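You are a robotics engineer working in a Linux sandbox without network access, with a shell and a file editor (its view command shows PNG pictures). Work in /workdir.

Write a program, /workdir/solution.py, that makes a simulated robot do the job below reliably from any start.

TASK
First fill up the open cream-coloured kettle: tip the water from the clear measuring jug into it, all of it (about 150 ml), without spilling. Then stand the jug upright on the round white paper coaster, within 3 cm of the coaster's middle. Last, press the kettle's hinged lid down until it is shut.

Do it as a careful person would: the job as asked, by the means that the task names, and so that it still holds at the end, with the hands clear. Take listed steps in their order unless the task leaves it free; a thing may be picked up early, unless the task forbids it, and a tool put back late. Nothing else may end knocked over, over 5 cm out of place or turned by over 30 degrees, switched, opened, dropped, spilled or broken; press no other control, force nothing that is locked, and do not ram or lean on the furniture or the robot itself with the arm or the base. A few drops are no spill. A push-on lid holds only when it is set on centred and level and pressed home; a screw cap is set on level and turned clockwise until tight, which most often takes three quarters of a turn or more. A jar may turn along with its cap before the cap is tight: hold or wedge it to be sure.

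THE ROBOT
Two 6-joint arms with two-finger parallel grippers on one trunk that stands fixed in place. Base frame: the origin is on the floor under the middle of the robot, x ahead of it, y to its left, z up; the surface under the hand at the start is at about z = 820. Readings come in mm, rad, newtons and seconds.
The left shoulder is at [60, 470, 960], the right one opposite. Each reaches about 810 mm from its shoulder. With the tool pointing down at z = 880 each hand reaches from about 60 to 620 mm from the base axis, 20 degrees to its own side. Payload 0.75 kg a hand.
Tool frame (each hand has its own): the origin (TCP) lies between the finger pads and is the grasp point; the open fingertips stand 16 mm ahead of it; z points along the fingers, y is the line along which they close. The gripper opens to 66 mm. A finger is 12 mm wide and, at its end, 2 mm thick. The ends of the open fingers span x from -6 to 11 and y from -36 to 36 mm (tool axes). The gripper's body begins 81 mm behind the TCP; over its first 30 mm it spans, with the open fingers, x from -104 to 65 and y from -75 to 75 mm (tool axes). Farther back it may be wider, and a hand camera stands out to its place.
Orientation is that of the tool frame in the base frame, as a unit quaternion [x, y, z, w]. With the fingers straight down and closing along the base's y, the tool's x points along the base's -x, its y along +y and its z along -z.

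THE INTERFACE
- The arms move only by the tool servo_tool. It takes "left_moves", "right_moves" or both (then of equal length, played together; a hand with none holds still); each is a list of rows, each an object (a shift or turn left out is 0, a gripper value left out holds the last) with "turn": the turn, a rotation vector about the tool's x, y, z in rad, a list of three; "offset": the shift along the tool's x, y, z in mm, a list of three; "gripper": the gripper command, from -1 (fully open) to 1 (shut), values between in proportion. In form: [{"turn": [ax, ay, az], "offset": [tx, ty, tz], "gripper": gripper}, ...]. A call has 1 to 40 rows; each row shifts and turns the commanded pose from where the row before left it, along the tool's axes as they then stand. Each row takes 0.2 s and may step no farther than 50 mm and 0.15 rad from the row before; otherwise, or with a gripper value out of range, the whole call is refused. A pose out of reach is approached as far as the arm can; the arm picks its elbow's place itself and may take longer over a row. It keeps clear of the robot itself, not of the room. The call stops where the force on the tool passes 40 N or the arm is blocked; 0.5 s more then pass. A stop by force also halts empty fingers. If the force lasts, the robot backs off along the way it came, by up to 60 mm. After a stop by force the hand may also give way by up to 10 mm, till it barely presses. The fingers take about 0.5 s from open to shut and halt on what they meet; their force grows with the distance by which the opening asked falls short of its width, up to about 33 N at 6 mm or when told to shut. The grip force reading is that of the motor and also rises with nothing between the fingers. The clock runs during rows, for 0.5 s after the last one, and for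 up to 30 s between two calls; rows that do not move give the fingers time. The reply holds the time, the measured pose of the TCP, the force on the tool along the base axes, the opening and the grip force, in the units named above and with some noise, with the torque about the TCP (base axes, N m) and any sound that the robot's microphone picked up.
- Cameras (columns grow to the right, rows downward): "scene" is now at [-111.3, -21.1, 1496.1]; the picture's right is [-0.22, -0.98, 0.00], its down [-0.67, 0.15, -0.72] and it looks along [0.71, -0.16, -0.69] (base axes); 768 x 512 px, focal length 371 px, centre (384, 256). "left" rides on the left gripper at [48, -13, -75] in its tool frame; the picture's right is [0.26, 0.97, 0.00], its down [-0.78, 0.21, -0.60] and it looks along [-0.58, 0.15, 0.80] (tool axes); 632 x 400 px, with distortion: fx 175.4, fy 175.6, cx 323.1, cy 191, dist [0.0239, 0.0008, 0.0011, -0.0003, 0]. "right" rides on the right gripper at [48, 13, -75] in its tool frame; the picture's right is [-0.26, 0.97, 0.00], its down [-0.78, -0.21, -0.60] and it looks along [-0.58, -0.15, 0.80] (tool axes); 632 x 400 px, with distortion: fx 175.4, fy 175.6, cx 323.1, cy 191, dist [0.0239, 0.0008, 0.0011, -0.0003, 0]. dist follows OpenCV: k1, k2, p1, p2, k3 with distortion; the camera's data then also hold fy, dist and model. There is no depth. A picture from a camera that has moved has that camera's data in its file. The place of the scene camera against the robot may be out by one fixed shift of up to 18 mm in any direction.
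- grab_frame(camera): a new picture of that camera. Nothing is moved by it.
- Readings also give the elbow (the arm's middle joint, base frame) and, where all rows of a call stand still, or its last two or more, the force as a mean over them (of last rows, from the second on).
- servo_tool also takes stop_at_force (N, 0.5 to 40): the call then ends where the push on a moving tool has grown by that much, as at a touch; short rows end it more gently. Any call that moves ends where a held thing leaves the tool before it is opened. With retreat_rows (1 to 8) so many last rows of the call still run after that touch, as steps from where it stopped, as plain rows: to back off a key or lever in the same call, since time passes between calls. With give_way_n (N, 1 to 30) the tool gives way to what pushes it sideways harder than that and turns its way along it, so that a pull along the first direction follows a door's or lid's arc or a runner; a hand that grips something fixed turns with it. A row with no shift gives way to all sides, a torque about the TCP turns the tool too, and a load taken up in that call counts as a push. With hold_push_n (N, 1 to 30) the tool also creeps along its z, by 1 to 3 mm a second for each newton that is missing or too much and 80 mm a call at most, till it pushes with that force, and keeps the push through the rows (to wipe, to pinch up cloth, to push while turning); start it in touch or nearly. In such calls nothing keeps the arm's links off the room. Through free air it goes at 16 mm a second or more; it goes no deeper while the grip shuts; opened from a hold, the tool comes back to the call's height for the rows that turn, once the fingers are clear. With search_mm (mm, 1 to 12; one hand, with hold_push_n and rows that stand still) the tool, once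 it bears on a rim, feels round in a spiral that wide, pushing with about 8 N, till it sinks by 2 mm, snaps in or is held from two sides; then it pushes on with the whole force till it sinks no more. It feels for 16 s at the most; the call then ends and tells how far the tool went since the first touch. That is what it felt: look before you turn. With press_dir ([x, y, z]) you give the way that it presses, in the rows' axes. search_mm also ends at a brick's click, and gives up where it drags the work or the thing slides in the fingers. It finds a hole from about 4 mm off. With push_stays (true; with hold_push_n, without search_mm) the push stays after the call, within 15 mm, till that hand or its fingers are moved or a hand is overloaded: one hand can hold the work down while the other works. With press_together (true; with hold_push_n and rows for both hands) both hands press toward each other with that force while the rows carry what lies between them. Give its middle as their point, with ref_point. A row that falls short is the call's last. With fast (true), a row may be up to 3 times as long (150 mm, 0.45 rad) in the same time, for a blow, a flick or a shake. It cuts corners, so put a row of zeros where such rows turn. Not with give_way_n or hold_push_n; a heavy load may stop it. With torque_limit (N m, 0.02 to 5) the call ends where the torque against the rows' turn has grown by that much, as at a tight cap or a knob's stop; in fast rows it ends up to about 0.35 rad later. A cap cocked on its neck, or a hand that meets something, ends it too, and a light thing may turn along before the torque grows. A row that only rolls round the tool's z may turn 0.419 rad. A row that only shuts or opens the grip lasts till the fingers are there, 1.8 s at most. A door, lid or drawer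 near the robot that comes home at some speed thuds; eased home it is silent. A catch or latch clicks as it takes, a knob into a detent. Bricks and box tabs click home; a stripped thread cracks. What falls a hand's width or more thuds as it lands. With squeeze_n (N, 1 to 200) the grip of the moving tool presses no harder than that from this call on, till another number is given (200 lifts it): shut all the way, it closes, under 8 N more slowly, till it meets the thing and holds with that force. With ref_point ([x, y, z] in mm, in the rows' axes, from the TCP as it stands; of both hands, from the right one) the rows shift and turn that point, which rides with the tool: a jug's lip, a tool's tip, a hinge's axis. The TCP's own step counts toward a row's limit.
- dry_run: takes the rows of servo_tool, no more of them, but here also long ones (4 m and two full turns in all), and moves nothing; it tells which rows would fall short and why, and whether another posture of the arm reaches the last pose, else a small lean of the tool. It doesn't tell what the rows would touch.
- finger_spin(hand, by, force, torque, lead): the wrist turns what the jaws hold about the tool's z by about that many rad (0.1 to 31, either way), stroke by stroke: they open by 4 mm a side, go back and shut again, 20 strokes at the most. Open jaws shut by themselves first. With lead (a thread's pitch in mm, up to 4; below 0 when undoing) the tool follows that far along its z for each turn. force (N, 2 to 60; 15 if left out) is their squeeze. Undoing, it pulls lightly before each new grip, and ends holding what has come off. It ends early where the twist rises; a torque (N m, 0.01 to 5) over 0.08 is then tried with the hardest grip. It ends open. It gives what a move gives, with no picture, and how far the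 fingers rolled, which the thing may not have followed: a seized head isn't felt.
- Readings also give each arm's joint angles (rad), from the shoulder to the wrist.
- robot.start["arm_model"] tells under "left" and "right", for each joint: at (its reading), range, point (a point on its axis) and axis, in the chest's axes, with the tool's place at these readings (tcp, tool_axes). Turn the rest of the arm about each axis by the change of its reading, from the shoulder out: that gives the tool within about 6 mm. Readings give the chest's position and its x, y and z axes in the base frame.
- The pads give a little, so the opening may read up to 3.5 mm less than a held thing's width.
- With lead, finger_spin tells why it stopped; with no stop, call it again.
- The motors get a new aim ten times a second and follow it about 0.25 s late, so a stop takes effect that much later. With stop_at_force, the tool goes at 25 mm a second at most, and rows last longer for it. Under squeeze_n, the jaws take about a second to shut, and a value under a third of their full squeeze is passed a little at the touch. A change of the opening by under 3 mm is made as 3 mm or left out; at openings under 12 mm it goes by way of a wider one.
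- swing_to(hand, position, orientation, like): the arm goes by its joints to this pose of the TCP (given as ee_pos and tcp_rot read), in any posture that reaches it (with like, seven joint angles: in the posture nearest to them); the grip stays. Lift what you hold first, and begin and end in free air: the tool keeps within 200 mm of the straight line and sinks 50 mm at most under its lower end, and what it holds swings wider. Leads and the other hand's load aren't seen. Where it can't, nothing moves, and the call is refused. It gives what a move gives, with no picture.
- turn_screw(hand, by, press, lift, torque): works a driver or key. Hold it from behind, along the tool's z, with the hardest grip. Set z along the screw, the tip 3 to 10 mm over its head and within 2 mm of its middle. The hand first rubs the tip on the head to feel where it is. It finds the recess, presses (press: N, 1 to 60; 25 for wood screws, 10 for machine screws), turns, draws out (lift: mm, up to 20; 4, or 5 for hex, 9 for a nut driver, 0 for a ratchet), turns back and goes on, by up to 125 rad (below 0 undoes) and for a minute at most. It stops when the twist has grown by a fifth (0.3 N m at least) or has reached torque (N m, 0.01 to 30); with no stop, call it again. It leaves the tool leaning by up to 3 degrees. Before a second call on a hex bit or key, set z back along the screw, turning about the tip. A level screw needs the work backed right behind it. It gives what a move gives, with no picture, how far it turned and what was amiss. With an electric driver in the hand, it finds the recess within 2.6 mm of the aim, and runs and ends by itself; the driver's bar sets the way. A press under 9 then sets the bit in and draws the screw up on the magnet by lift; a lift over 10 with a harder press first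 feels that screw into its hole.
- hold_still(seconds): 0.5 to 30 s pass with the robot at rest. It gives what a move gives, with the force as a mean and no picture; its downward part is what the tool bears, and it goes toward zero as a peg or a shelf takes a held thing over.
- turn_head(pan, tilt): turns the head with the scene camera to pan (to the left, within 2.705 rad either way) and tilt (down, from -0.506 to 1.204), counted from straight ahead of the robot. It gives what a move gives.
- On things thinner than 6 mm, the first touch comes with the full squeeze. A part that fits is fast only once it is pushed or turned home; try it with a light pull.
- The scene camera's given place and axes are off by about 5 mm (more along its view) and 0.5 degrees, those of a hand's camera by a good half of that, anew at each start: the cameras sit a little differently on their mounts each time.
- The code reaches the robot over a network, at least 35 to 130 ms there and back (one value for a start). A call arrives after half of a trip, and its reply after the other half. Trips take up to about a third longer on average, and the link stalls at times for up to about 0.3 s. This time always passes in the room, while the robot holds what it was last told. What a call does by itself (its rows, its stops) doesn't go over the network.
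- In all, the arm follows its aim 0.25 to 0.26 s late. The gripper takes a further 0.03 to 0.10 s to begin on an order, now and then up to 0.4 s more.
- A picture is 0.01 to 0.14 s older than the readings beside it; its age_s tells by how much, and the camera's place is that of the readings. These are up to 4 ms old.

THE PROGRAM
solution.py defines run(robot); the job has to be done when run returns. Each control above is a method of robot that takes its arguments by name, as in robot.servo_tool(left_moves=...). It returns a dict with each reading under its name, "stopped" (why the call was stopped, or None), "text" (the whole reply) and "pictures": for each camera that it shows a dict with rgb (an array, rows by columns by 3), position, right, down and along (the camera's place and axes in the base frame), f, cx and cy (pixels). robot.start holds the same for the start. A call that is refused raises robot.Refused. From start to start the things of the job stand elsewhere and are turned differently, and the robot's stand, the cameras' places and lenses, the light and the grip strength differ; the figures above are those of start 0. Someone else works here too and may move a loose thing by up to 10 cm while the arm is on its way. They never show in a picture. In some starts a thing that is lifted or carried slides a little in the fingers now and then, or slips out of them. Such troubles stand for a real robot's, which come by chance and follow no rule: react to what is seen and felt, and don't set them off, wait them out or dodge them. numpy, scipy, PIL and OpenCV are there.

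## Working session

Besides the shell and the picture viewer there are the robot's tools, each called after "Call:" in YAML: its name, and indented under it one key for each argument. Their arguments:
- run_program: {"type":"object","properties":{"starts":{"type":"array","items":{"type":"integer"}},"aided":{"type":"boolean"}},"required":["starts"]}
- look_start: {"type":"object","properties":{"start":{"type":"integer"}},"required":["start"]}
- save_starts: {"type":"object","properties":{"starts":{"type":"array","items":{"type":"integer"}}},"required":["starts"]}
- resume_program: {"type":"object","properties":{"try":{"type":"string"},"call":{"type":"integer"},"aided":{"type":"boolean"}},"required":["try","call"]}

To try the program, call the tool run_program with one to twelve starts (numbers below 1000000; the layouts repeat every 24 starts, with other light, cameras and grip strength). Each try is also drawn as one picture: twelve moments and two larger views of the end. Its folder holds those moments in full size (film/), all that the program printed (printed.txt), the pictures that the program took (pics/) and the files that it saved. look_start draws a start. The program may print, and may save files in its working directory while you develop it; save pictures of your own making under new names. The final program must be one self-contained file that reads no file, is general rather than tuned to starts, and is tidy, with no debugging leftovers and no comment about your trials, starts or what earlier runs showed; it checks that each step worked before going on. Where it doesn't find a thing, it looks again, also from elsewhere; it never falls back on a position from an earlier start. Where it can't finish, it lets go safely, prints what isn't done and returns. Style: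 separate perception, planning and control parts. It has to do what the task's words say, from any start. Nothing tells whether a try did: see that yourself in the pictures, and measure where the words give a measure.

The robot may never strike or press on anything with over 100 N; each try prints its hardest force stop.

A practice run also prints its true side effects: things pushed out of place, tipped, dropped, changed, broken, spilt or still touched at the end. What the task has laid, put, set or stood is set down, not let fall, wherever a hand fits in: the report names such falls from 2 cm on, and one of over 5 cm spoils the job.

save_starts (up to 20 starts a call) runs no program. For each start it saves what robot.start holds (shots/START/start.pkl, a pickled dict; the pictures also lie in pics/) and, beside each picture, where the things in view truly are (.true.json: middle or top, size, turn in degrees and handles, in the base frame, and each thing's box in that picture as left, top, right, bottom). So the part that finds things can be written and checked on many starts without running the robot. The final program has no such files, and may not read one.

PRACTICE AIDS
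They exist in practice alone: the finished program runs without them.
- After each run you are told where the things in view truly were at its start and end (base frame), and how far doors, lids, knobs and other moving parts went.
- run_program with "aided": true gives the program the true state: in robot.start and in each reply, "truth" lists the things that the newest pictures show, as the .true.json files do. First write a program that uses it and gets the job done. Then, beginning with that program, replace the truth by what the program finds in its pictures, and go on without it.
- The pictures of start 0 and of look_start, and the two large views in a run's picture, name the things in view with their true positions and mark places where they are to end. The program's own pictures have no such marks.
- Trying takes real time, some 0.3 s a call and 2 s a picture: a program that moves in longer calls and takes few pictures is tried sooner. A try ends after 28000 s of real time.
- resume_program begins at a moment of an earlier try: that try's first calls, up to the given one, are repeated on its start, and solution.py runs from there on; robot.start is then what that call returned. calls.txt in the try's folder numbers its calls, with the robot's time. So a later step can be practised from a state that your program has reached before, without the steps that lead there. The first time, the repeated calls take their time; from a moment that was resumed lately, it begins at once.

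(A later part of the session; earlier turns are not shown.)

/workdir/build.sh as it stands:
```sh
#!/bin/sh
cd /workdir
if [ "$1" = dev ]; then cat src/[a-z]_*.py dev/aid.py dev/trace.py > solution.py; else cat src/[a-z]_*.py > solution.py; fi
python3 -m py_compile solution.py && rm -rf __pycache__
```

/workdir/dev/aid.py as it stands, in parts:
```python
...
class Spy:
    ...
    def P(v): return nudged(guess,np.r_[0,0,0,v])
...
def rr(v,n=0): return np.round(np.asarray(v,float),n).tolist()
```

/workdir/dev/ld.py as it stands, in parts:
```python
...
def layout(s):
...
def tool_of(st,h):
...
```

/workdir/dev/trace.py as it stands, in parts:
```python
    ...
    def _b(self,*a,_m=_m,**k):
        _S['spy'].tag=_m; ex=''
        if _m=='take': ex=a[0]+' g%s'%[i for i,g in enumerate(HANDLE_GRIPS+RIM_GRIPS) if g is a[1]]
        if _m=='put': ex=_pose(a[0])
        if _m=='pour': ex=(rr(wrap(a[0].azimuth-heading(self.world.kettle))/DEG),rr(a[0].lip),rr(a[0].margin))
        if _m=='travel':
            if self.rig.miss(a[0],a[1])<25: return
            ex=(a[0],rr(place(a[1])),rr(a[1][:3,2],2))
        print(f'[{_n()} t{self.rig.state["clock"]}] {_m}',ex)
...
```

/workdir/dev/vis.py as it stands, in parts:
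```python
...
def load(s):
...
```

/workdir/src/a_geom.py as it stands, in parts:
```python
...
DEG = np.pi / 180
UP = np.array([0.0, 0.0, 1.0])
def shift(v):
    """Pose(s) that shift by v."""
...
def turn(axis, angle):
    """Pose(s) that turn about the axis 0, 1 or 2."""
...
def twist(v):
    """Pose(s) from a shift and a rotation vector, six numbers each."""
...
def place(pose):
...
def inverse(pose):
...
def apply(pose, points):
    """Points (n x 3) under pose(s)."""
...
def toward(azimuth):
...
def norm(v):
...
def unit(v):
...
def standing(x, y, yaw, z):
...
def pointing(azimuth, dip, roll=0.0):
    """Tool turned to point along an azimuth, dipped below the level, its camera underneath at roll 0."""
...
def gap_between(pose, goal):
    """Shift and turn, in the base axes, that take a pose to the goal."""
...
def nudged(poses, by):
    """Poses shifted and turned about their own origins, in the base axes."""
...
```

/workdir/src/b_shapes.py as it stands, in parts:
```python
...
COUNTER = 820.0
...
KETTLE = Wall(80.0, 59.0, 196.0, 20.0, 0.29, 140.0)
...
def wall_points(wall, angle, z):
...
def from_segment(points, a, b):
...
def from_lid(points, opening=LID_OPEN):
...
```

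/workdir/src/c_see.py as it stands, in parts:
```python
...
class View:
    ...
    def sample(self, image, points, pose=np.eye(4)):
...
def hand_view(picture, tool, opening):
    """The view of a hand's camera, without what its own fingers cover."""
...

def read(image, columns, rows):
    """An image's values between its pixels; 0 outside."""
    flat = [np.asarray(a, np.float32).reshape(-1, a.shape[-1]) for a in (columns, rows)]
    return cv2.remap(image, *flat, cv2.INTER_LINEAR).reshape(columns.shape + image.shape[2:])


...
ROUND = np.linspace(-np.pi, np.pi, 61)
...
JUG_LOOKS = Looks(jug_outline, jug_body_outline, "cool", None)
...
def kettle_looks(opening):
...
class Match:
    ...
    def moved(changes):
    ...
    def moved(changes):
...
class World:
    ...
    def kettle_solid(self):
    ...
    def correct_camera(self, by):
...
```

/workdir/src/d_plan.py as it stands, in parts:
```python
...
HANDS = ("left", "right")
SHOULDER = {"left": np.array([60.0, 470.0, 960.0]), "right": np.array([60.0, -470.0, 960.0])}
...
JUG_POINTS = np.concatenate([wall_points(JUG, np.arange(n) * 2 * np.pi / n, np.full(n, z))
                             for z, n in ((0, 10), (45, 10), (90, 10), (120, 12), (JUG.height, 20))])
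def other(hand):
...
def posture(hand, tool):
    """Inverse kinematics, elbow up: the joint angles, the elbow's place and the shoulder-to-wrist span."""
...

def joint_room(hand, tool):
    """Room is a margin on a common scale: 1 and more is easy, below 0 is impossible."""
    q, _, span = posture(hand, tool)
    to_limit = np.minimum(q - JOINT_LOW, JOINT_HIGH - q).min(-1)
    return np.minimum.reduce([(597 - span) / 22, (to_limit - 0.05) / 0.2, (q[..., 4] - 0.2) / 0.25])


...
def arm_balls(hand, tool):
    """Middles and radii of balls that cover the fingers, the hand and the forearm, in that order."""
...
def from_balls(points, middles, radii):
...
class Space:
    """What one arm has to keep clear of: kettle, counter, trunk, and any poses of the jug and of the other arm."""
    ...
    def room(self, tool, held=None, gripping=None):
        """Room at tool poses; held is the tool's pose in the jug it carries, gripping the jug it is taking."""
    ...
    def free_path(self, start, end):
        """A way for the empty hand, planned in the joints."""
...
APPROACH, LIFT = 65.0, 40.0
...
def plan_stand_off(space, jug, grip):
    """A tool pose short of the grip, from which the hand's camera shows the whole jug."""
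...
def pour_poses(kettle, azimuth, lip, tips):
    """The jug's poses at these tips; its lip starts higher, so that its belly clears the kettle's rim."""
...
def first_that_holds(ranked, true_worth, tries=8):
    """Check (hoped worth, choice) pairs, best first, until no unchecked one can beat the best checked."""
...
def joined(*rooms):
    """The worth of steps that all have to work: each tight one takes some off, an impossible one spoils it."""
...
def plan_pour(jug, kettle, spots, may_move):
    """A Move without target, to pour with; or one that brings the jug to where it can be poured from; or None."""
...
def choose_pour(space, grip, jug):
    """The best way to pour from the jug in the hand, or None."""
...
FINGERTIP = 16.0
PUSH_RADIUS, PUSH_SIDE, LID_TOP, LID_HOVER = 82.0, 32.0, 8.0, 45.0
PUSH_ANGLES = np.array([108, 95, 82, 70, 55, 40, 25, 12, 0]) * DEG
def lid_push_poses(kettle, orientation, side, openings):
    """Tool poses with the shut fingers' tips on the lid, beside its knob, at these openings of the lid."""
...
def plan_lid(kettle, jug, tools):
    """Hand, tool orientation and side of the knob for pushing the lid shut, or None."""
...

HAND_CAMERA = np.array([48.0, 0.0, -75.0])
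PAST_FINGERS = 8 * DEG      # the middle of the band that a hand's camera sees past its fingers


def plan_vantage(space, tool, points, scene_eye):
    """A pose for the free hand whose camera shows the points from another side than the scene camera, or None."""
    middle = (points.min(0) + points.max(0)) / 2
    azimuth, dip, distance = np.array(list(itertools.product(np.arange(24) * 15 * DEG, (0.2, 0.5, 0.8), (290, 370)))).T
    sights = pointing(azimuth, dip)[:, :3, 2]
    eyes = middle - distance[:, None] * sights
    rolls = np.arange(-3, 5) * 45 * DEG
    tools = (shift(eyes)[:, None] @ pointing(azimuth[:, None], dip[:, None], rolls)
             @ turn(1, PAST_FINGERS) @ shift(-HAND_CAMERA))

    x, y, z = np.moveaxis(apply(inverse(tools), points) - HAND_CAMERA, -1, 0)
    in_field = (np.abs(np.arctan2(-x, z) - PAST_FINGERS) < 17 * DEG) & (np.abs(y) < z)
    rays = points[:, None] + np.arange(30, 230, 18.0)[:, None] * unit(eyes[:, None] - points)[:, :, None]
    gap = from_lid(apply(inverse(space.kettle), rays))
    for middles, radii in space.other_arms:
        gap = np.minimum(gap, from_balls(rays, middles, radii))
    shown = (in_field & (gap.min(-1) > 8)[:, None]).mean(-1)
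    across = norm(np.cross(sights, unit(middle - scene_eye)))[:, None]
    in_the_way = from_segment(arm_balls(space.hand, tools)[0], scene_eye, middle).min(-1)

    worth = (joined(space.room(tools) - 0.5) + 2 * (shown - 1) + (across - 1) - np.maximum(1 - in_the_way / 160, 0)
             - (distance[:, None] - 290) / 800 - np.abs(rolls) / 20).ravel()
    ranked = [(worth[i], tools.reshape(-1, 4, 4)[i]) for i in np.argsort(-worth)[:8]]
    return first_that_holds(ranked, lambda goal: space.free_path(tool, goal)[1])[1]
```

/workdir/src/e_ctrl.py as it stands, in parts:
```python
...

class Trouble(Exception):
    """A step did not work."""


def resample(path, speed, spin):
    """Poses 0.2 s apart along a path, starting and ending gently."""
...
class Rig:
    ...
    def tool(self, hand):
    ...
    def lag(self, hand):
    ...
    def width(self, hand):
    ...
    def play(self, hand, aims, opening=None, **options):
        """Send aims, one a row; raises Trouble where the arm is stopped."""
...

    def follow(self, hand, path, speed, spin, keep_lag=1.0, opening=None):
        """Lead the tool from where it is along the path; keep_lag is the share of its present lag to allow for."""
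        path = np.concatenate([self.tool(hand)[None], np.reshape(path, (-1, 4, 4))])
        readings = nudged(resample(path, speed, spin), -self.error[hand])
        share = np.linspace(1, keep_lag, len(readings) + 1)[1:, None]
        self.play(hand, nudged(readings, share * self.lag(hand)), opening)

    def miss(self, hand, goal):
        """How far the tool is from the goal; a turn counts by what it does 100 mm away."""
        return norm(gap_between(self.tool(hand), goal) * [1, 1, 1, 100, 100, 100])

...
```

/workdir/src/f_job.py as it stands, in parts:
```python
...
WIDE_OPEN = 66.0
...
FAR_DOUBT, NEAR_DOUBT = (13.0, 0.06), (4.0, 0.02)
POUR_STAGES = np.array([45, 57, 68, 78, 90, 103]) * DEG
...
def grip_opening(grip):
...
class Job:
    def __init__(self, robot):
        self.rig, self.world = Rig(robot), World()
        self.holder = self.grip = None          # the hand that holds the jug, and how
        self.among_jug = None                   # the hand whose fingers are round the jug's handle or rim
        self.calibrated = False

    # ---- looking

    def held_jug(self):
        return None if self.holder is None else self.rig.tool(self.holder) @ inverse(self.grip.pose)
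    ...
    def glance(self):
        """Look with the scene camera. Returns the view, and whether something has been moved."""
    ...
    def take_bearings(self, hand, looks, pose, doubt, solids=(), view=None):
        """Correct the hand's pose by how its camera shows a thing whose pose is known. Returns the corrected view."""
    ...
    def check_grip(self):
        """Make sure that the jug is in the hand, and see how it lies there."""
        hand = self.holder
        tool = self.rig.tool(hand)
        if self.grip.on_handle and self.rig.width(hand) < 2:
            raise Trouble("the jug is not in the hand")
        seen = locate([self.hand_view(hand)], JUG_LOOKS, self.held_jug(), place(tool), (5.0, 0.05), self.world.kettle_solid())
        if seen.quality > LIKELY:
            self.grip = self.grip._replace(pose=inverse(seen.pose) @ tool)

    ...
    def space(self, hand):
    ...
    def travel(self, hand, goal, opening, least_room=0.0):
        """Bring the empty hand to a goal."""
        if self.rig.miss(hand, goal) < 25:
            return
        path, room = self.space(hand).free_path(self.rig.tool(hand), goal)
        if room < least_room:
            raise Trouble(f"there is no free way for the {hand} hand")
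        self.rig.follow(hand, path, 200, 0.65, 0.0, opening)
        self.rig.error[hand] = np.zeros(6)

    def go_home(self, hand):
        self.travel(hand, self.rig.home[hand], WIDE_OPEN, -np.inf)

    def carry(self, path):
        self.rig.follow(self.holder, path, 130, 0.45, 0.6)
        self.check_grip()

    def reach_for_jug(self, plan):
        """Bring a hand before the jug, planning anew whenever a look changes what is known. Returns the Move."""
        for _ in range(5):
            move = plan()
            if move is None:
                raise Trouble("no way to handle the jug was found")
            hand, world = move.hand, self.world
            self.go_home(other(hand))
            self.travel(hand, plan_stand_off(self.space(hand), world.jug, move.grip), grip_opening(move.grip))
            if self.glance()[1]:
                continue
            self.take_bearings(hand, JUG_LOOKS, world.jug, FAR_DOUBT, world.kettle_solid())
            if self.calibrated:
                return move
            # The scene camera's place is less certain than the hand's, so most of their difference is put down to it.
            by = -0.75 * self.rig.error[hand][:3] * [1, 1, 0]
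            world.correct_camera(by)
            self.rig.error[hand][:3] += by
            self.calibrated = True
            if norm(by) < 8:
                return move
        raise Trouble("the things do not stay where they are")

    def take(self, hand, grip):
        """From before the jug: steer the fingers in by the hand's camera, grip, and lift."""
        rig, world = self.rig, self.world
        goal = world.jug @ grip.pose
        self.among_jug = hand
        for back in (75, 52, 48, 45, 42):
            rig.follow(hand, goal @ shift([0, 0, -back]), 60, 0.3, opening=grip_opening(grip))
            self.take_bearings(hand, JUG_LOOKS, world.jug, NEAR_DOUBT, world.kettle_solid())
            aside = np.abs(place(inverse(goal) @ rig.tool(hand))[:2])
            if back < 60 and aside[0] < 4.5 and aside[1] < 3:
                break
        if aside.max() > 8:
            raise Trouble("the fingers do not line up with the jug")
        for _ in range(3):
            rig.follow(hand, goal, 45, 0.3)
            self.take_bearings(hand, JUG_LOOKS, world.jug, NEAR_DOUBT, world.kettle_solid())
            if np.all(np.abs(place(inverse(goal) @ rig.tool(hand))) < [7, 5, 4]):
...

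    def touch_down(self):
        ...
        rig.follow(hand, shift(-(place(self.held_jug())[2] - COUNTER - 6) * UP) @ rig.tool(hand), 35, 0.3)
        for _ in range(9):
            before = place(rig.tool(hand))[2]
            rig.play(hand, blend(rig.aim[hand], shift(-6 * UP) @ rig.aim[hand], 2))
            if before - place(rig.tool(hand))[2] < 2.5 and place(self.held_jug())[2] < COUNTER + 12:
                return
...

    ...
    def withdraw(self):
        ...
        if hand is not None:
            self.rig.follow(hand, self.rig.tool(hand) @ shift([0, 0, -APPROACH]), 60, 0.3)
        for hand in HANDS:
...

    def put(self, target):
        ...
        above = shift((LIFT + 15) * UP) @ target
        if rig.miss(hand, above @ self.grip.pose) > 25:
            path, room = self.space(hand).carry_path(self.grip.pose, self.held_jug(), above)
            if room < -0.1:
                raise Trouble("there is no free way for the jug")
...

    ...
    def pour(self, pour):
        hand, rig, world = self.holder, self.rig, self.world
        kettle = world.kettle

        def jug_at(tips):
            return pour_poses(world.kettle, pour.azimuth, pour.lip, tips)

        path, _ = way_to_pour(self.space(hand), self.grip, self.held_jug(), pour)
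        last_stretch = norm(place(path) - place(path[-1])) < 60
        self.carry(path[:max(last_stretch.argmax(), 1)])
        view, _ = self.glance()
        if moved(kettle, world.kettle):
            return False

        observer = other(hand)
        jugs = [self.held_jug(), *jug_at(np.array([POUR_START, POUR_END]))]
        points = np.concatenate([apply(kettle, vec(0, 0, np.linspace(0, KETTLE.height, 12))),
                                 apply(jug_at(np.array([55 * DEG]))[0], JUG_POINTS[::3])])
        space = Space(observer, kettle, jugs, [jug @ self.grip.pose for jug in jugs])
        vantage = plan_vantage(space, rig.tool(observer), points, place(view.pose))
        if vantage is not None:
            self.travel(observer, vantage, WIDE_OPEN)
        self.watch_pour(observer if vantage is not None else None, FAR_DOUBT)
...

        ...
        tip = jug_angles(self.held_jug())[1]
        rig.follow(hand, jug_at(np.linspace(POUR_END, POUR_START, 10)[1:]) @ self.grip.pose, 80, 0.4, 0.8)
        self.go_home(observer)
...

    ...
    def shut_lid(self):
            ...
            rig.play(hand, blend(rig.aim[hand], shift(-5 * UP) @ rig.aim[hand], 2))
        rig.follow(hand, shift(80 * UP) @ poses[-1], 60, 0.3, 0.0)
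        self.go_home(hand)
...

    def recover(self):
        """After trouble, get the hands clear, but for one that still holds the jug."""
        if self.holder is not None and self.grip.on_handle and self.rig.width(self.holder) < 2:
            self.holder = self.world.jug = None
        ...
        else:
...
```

View /workdir/dev/m1.png

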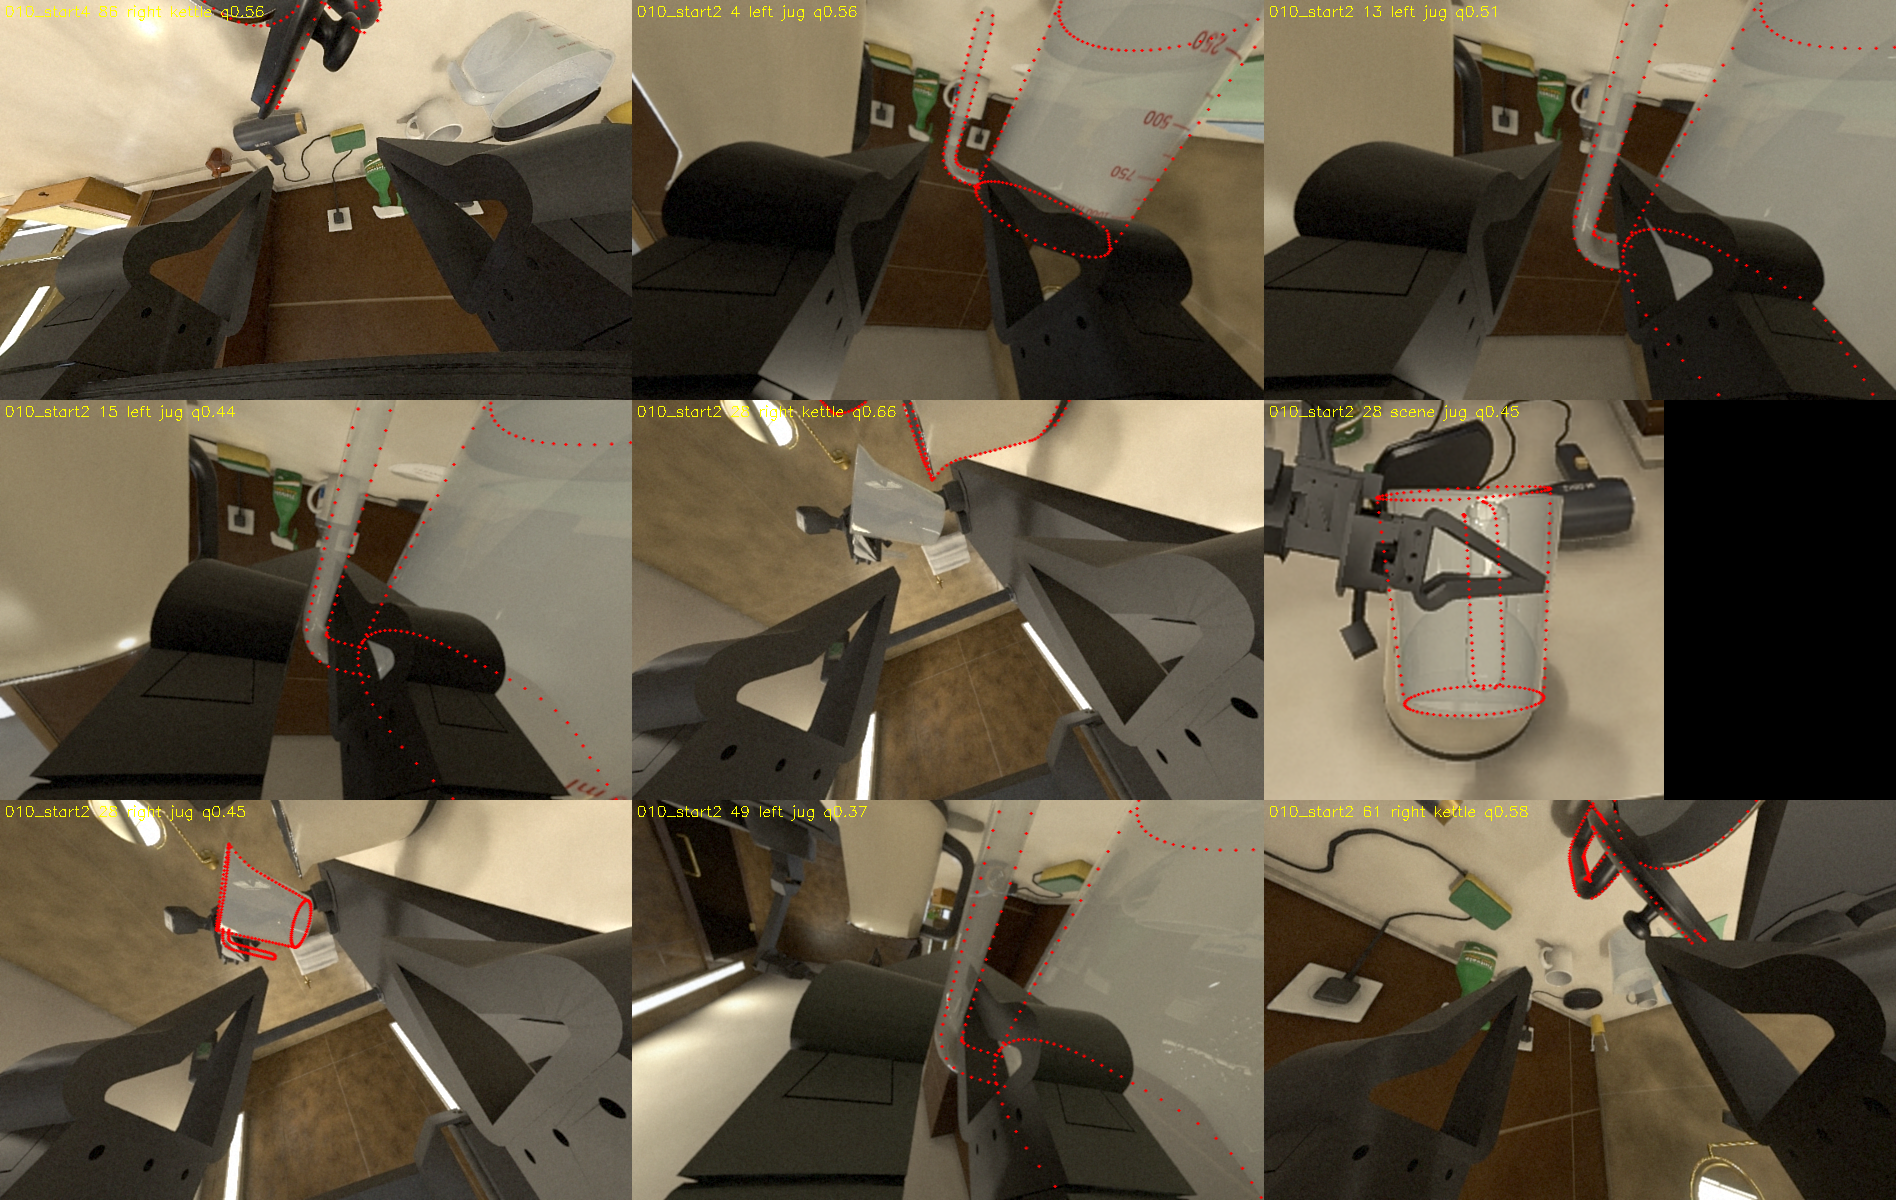

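```bash
cd /workdir && python3 - <<'E'
s=open('src/c_see.py').read()
s=s.replace('''def read(image, columns, rows):''','''def field_of(view, tool):
    """For a hand's view at this tool pose: a function that tells which points would show from other tool poses."""
    return lambda tools, points: view.sample(view.clear, points, tool @ inverse(tools)) > 0


def read(image, columns, rows):''')
open('src/c_see.py','w').write(s)

s=open('src/d_plan.py').read()
i=s.index('HAND_CAMERA =')
s=s[:i]+'''HAND_CAMERA = np.array([48.0, 0.0, -75.0])
KETTLE_POINTS = np.concatenate([wall_points(KETTLE, ROUND[:-1:6], np.full(10, z)) for z in (10, 100, KETTLE.height)])


def plan_vantage(space, tool, field, points, liking):
    """A pose for the empty hand whose camera shows the points, or None; liking(tools, sights) adds to their worth."""
    middle = (points.min(0) + points.max(0)) / 2
    azimuth, dip, distance = np.array(list(itertools.product(np.arange(24) * 15 * DEG, (0.2, 0.5, 0.8, 1.1), (270, 350)))).T
    roll, nod = np.array(list(itertools.product(np.arange(-3, 5) * 45 * DEG, (0.14, 0.35, 0.55)))).T
    sights = pointing(azimuth, dip)[:, :3, 2]
    eyes = middle - distance[:, None] * sights
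    tools = shift(eyes)[:, None] @ pointing(azimuth[:, None], dip[:, None], roll) @ turn(1, nod) @ shift(-HAND_CAMERA)
    rays = points[:, None] + np.arange(30, 210, 18.0)[:, None] * unit(eyes[:, None] - points)[:, :, None]
    gap = from_lid(apply(inverse(space.kettle), rays), space.opening)
    for middles, radii in space.other_arms:
        gap = np.minimum(gap, from_balls(rays, middles, radii))
    shown = (field(tools, points) & (gap.min(-1) > 8)[:, None]).mean(-1)
    worth = (joined(space.room(tools) - 0.5) + 3 * (shown - 1) + liking(tools, sights[:, None])
             - (distance[:, None] - 270) / 800).ravel()
    ranked = [(worth[i] - worth.max(), tools.reshape(-1, 4, 4)[i]) for i in np.argsort(-worth)[:12]]
    return first_that_holds(ranked, lambda goal: space.free_path(tool, goal)[1], 12)[1]


def plan_pour_vantage(space, tool, field, jug, scene_eye):
    """A vantage on kettle and jug across the scene camera's line of sight, and out of its way."""
    def liking(tools, sights):
        in_the_way = from_segment(arm_balls(space.hand, tools)[0], scene_eye, mouth).min(-1)
        return norm(np.cross(sights, unit(mouth - scene_eye))) - np.maximum(1 - in_the_way / 160, 0)

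    mouth = place(space.kettle) + KETTLE.height * UP
    points = np.concatenate([apply(space.kettle, KETTLE_POINTS), apply(jug, JUG_POINTS[::2])])
    return plan_vantage(space, tool, field, points, liking)


def plan_lid_vantage(space, tool, field, push):
    """A vantage on the kettle in much the posture of the push, so that the arm is off in much the same way."""
    def liking(tools, _):
        return -norm((posture(space.hand, tools)[0] - posture(space.hand, push)[0]) * [1, 1, 1, 0.7, 0.7, 0.4])

    return plan_vantage(space, tool, field, apply(space.kettle, KETTLE_POINTS), liking)
'''
s=s.replace('PUSH_RADIUS, PUSH_SIDE, LID_TOP, LID_HOVER = 82.0, 32.0, 8.0, 45.0','PUSH_RADIUS, PUSH_SIDE, LID_TOP, LID_HOVER = 80.0, 30.0, 8.0, 45.0')
s=s.replace('''def joint_room(''','''def about_shoulder(hand, tools, angles):
    """Tool poses after the shoulder has been lowered by these angles."""
    axes = toward(posture(hand, tools)[0][..., 0] + np.pi / 2) * np.asarray(angles)[..., None]
    return shift(SHOULDER[hand]) @ twist(np.concatenate([0 * axes, axes], -1)) @ shift(-SHOULDER[hand]) @ tools


def joint_room(''')
open('src/d_plan.py','w').write(s)

s=open('src/e_ctrl.py').read()
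i=s.index('    def follow'); j=s.index('    def miss')
s=s[:i]+'''    def follow(self, hand, path, speed, spin, fine=True, opening=None):
        """Lead the tool from where it is along the path.

        The aims allow for the shoulder's friction; on a fine move also for all the lag that the arm has now."""
        path = np.concatenate([self.tool(hand)[None], np.reshape(path, (-1, 4, 4))])
        poses = nudged(np.concatenate([path[:1], resample(path, speed, spin), path[-1:]]), -self.error[hand])
        shoulder = posture(hand, poses)[0][:, 1]
        now = posture(hand, self.aim[hand])[0][1] - shoulder[0]
        leads = [now, now]
        for change, reach in zip(np.diff(shoulder), norm((place(poses[1:]) - SHOULDER[hand])[:, :2])):
            rising, sinking = -RISING_LAG * reach, -SINKING_LAG * reach
            if fine:
                rising, sinking = min(rising, now), max(sinking, min(now, 0.005))
            leads.append(leads[-1] if abs(change) < 3e-4 else rising if change < 0 else sinking)
        rest = gap_between(about_shoulder(hand, poses[0], now), self.aim[hand])
        share = np.linspace(1, fine, len(poses))[1:, None]
        self.play(hand, nudged(about_shoulder(hand, poses[1:], np.convolve(leads, np.ones(3) / 3, "valid")), share * rest), opening)

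'''+s[j:]
s=s.replace('''class Trouble(''','''# How far the shoulder hangs below its aim while it rises and while it sinks, in rad for each mm of reach.
RISING_LAG, SINKING_LAG = 7.5e-5, 1e-5


class Trouble(''')
open('src/e_ctrl.py','w').write(s)

s=open('src/f_job.py').read()
s=s.replace('''        self.calibrated = False

''','''        self.calibrated = False
        self.fields = {hand: field_of(hand_view(robot.start["pictures"][hand], self.rig.tool(hand), WIDE_OPEN),
                                      self.rig.tool(hand)) for hand in HANDS}

''',1)
s=s.replace('self.rig.width(hand) < 2','self.rig.width(hand) < 1').replace('self.rig.width(self.holder) < 2','self.rig.width(self.holder) < 1')
s=s.replace('''        self.rig.follow(hand, path, 200, 0.65, 0.0, opening)
        self.rig.error[hand] = np.zeros(6)
''','''        self.rig.follow(hand, path, 180, 0.6, False, opening)
''')
s=s.replace('''        self.travel(hand, self.rig.home[hand], WIDE_OPEN, -np.inf)
''','''        self.rig.error[hand] = np.zeros(6)
        self.travel(hand, self.rig.home[hand], WIDE_OPEN, -np.inf)
''')
s=s.replace('self.rig.follow(self.holder, path, 130, 0.45, 0.6)','self.rig.follow(self.holder, path, 130, 0.45, False)')
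i=s.index('        for _ in range(5):\n            move = plan()'); j=s.index('    def take(self')
s=s[:i]+'''        world, move = self.world, plan()
        for _ in range(5):
            if move is None:
                raise Trouble("no way to handle the jug was found")
            hand, grip, _ = move
            self.go_home(other(hand))
            self.travel(hand, plan_stand_off(self.space(hand), world.jug, grip), grip_opening(grip))
            if self.glance()[1]:
                move = plan()
                continue
            self.take_bearings(hand, JUG_LOOKS, world.jug, FAR_DOUBT, world.kettle_solid())
            if not self.calibrated:
                # The scene camera's place is less certain than the hand's, so most of their difference is put down to it.
                by = -0.65 * self.rig.error[hand][:3] * [1, 1, 0]
                world.correct_camera(by)
                self.rig.error[hand][:3] += by
                self.calibrated, move = True, plan()
            if move is not None and move.hand == hand and move.grip is grip:
                return move
        raise Trouble("the things do not stay where they are")

'''+s[j:]
s=s.replace('''            if before - place(rig.tool(hand))[2] < 2.5 and place(self.held_jug())[2] < COUNTER + 12:''','''            if before - place(rig.tool(hand))[2] < 3 and rig.lag(hand)[2] < -3:''')
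s=s.replace('self.rig.follow(hand, self.rig.tool(hand) @ shift([0, 0, -APPROACH]), 60, 0.3)','self.rig.follow(hand, shift(8 * UP) @ self.rig.tool(hand) @ shift([0, 0, -APPROACH]), 60, 0.3)')
s=s.replace('''        if rig.miss(hand, above @ self.grip.pose) > 25:
''','''        if rig.miss(hand, above @ self.grip.pose) > 25:
            rig.error[hand] = np.zeros(6)
''')
i=s.index('        points = np.concatenate([apply(kettle, vec'); j=s.index('        if vantage is not None:\n            self.travel')
s=s[:i]+'''        space = Space(observer, kettle, jugs, [jug @ self.grip.pose for jug in jugs])
        vantage = plan_pour_vantage(space, rig.tool(observer), self.fields[observer], jug_at(POUR_STAGES)[1], place(view.pose))
'''+s[j:]
s=s.replace('@ self.grip.pose, 80, 0.4, 0.8)','@ self.grip.pose, 80, 0.4)')
i=s.index('        kettle = world.kettle\n        self.travel(hand, shift(LID_HOVER'); j=s.index('        for _ in range(9):\n            if rig.clicks')
s=s[:i]+'''        kettle = world.kettle
        poses = lid_push_poses(kettle, orientation, side, PUSH_ANGLES)
        vantage = plan_lid_vantage(self.space(hand), rig.tool(hand), self.fields[hand], poses[0])
        if vantage is not None:
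            self.travel(hand, vantage, WIDE_OPEN)
            self.glance()
            if moved(kettle, world.kettle):
                return False
            self.take_bearings(hand, kettle_looks(world.opening), kettle, FAR_DOUBT)
        self.travel(hand, shift(LID_HOVER * UP) @ poses[0], 0)
        self.glance()
        if moved(kettle, world.kettle):
            return False
        rig.reach(hand, poses[0], 8)
        clicks = rig.clicks
        rig.follow(hand, poses[1:-1], 45, 0.3)
        world.opening = 0.0
        rig.follow(hand, shift(5 * UP) @ poses[-1], 35, 0.3)
'''+s[j:]
s=s.replace('rig.follow(hand, shift(80 * UP) @ poses[-1], 60, 0.3, 0.0)','rig.follow(hand, shift(80 * UP) @ poses[-1], 60, 0.3, False)')
open('src/f_job.py','w').write(s)
E
sed -i "s/_S\['spy'\].tag=_m; ex=''/ex=''\n        if _m!='travel': _S['spy'].tag=_m/" dev/trace.py
./build.sh dev; cd dev; cat > v1.py <<'E'
from ld import *
for s in map(int,sys.argv[1:]):
    J,K,c,T=layout(s);d=vis.load(s)[0];t=time.time()
    F={h:field_of(hand_view(d['pictures'][h],tool_of(d,h),66),tool_of(d,h)) for h in HANDS}
    p=plan_pour(J,K,np.array([place(J)]),False)
    out=[]
    if p:
        h,g,_=p;po=choose_pour(Space(h,K),g,shift(LIFT*UP)@J);o=other(h);jugs=pour_poses(K,po.azimuth,po.lip,np.array([45,57,103])*DEG)
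        S=Space(o,K,jugs,jugs@g.pose);V=plan_pour_vantage(S,tool_of(d,o),F[o],jugs[1],np.array(d['pictures']['scene']['position']))
        out+=[o,rr(place(V)),rr(V[:3,2],2),'K',F[o](V[None],apply(K,KETTLE_POINTS)).mean().round(2),'J',F[o](V[None],apply(jugs[1],JUG_POINTS)).mean().round(2),S.room(V).round(1)]
    Jc=standing(c[0],c[1],1,820);h,O,side=plan_lid(K,Jc,{x:tool_of(d,x) for x in HANDS});P=lid_push_poses(K,O,side,PUSH_ANGLES)
    V=plan_lid_vantage(Space(h,K,[Jc]),tool_of(d,h),F[h],P[0])
    print(s,*out,'| lid',h,rr(O[:3,2],2),rr(gap_between(P[0],V)*[1,1,1,57,57,57]),F[h](V[None],apply(K,KETTLE_POINTS)).mean().round(2),round(time.time()-t,1),flush=True)
E
export OMP_NUM_THREADS=1 OPENBLAS_NUM_THREADS=1; python3 v1.py $(seq 0 2 23) > o0.txt & python3 v1.py $(seq 1 2 23) > o1.txt; wait; sort -n o0.txt o1.txt
```

```text
0 left [480.0, 41.0, 1064.0] [-0.24, -0.91, 0.34] K 0.93 J 1.0 1.8 | lid right [0.18, 0.68, -0.71] [-69.0, -90.0, -27.0, -4.0, 34.0, -15.0] 0.93 2.3
1 left [497.0, -57.0, 1041.0] [-0.0, -0.99, 0.15] K 1.0 J 1.0 1.6 | lid right [0.18, 0.1, -0.98] [-44.0, -109.0, 58.0, -2.0, 5.0, -15.0] 0.97 2.4
2 right [325.0, -245.0, 1095.0] [0.21, 0.65, -0.73] K 1.0 J 1.0 3.2 | lid right [0.11, 0.41, -0.91] [-71.0, -94.0, 68.0, -3.0, 23.0, -24.0] 1.0 2.1
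3 right [216.0, -184.0, 1051.0] [0.7, 0.48, -0.53] K 1.0 J 1.0 2.5 | lid right [0.0, 0.21, -0.98] [-93.0, 91.0, -17.0, -12.0, -31.0, 24.0] 1.0 2.0
4 left [311.0, 31.0, 1046.0] [0.02, -1.0, 0.05] K 0.9 J 1.0 3.5 | lid right [0.11, 0.41, -0.91] [-3.0, -134.0, -4.0, -6.0, 22.0, -9.0] 0.97 2.4
5 right [266.0, -303.0, 1051.0] [0.55, 0.64, -0.53] K 1.0 J 0.97 1.7 | lid right [-0.1, 0.18, -0.98] [72.0, -52.0, -130.0, 40.0, 23.0, 0.0] 1.0 2.7
6 right [199.0, -209.0, 1051.0] [0.7, 0.48, -0.53] K 1.0 J 1.0 2.9 | lid right [-0.05, 0.2, -0.98] [-135.0, 106.0, -17.0, -12.0, -31.0, -5.0] 1.0 2.4
7 left [470.0, 33.0, 1053.0] [-0.24, -0.97, 0.05] K 0.9 J 1.0 2.3 | lid right [0.18, 0.68, -0.71] [-83.0, -31.0, -1.0, -16.0, 34.0, -35.0] 0.97 2.3
8 right [308.0, -238.0, 1037.0] [0.13, 0.97, 0.19] K 0.9 J 0.95 2.4 | lid right [0.21, 0.37, -0.91] [44.0, -65.0, -129.0, 34.0, -4.0, 43.0] 1.0 2.2
9 right [169.0, -244.0, 1051.0] [0.7, 0.48, -0.53] K 1.0 J 1.0 2.6 | lid right [-0.1, 0.18, -0.98] [89.0, -127.0, -132.0, 30.0, 17.0, 0.0] 1.0 2.1
10 left [496.0, 45.0, 1064.0] [-0.24, -0.91, 0.34] K 0.93 J 1.0 1.6 | lid right [0.29, 0.5, -0.82] [-80.0, -29.0, -2.0, -4.0, 29.0, -22.0] 0.97 2.2
11 right [254.0, -346.0, 1095.0] [0.21, 0.65, -0.73] K 1.0 J 0.95 2.6 | lid right [-0.1, 0.18, -0.98] [-93.0, -48.0, 71.0, 7.0, 2.0, -30.0] 1.0 2.4
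12 left [519.0, 17.0, 1030.0] [-0.16, -0.98, -0.1] K 0.8 J 1.0 1.6 | lid right [0.21, 0.37, -0.91] [-98.0, 33.0, 72.0, -5.0, 4.0, -15.0] 1.0 2.3
13 | lid right [0.5, 0.29, -0.82] [5.0, -111.0, 3.0, -8.0, 14.0, -0.0] 0.93 1.1
14 | lid right [-0.1, 0.18, -0.98] [86.0, -31.0, -80.0, 25.0, 15.0, 0.0] 0.97 1.0
15 right [250.0, -273.0, 1049.0] [-0.12, 0.97, 0.19] K 0.9 J 0.95 1.7 | lid right [-0.1, 0.18, -0.98] [105.0, -122.0, -132.0, 30.0, 17.0, 0.0] 1.0 2.5
16 left [479.0, 63.0, 1117.0] [-0.26, -0.96, -0.15] K 1.0 J 1.0 2.1 | lid right [0.3, 0.3, -0.91] [-31.0, -129.0, 72.0, -4.0, 5.0, -15.0] 1.0 2.3
17 right [225.0, -193.0, 1051.0] [0.7, 0.48, -0.53] K 1.0 J 1.0 2.4 | lid right [0.18, 0.1, -0.98] [-102.0, 52.0, 71.0, 3.0, -6.0, 0.0] 1.0 2.4
18 | lid right [-0.1, 0.18, -0.98] [-113.0, 113.0, -17.0, -8.0, -32.0, -19.0] 1.0 0.8
19 | lid right [0.37, 0.21, -0.91] [64.0, -110.0, -4.0, 14.0, 18.0, -24.0] 1.0 0.9
20 right [292.0, -292.0, 1045.0] [0.37, 0.76, -0.53] K 0.93 J 1.0 2.7 | lid right [0.05, 0.2, -0.98] [-105.0, -29.0, 71.0, 7.0, -2.0, -0.0] 1.0 2.6
21 left [346.0, 14.0, 1061.0] [0.12, -0.97, -0.2] K 0.93 J 0.95 2.0 | lid right [0.42, 0.0, -0.91] [-79.0, -34.0, -4.0, -20.0, 11.0, 9.0] 0.97 2.5
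22 left [388.0, 48.0, 1058.0] [-0.0, -0.94, 0.34] K 0.97 J 1.0 3.2 | lid right [0.41, 0.11, -0.91] [-51.0, -70.0, -4.0, -23.0, 3.0, 24.0] 1.0 2.5
23 left [460.0, 2.0, 1131.0] [-0.26, -0.96, 0.05] K 1.0 J 1.0 2.0 | lid right [0.18, 0.1, -0.98] [-37.0, -104.0, 58.0, -2.0, 5.0, -15.0] 0.97 2.8
```

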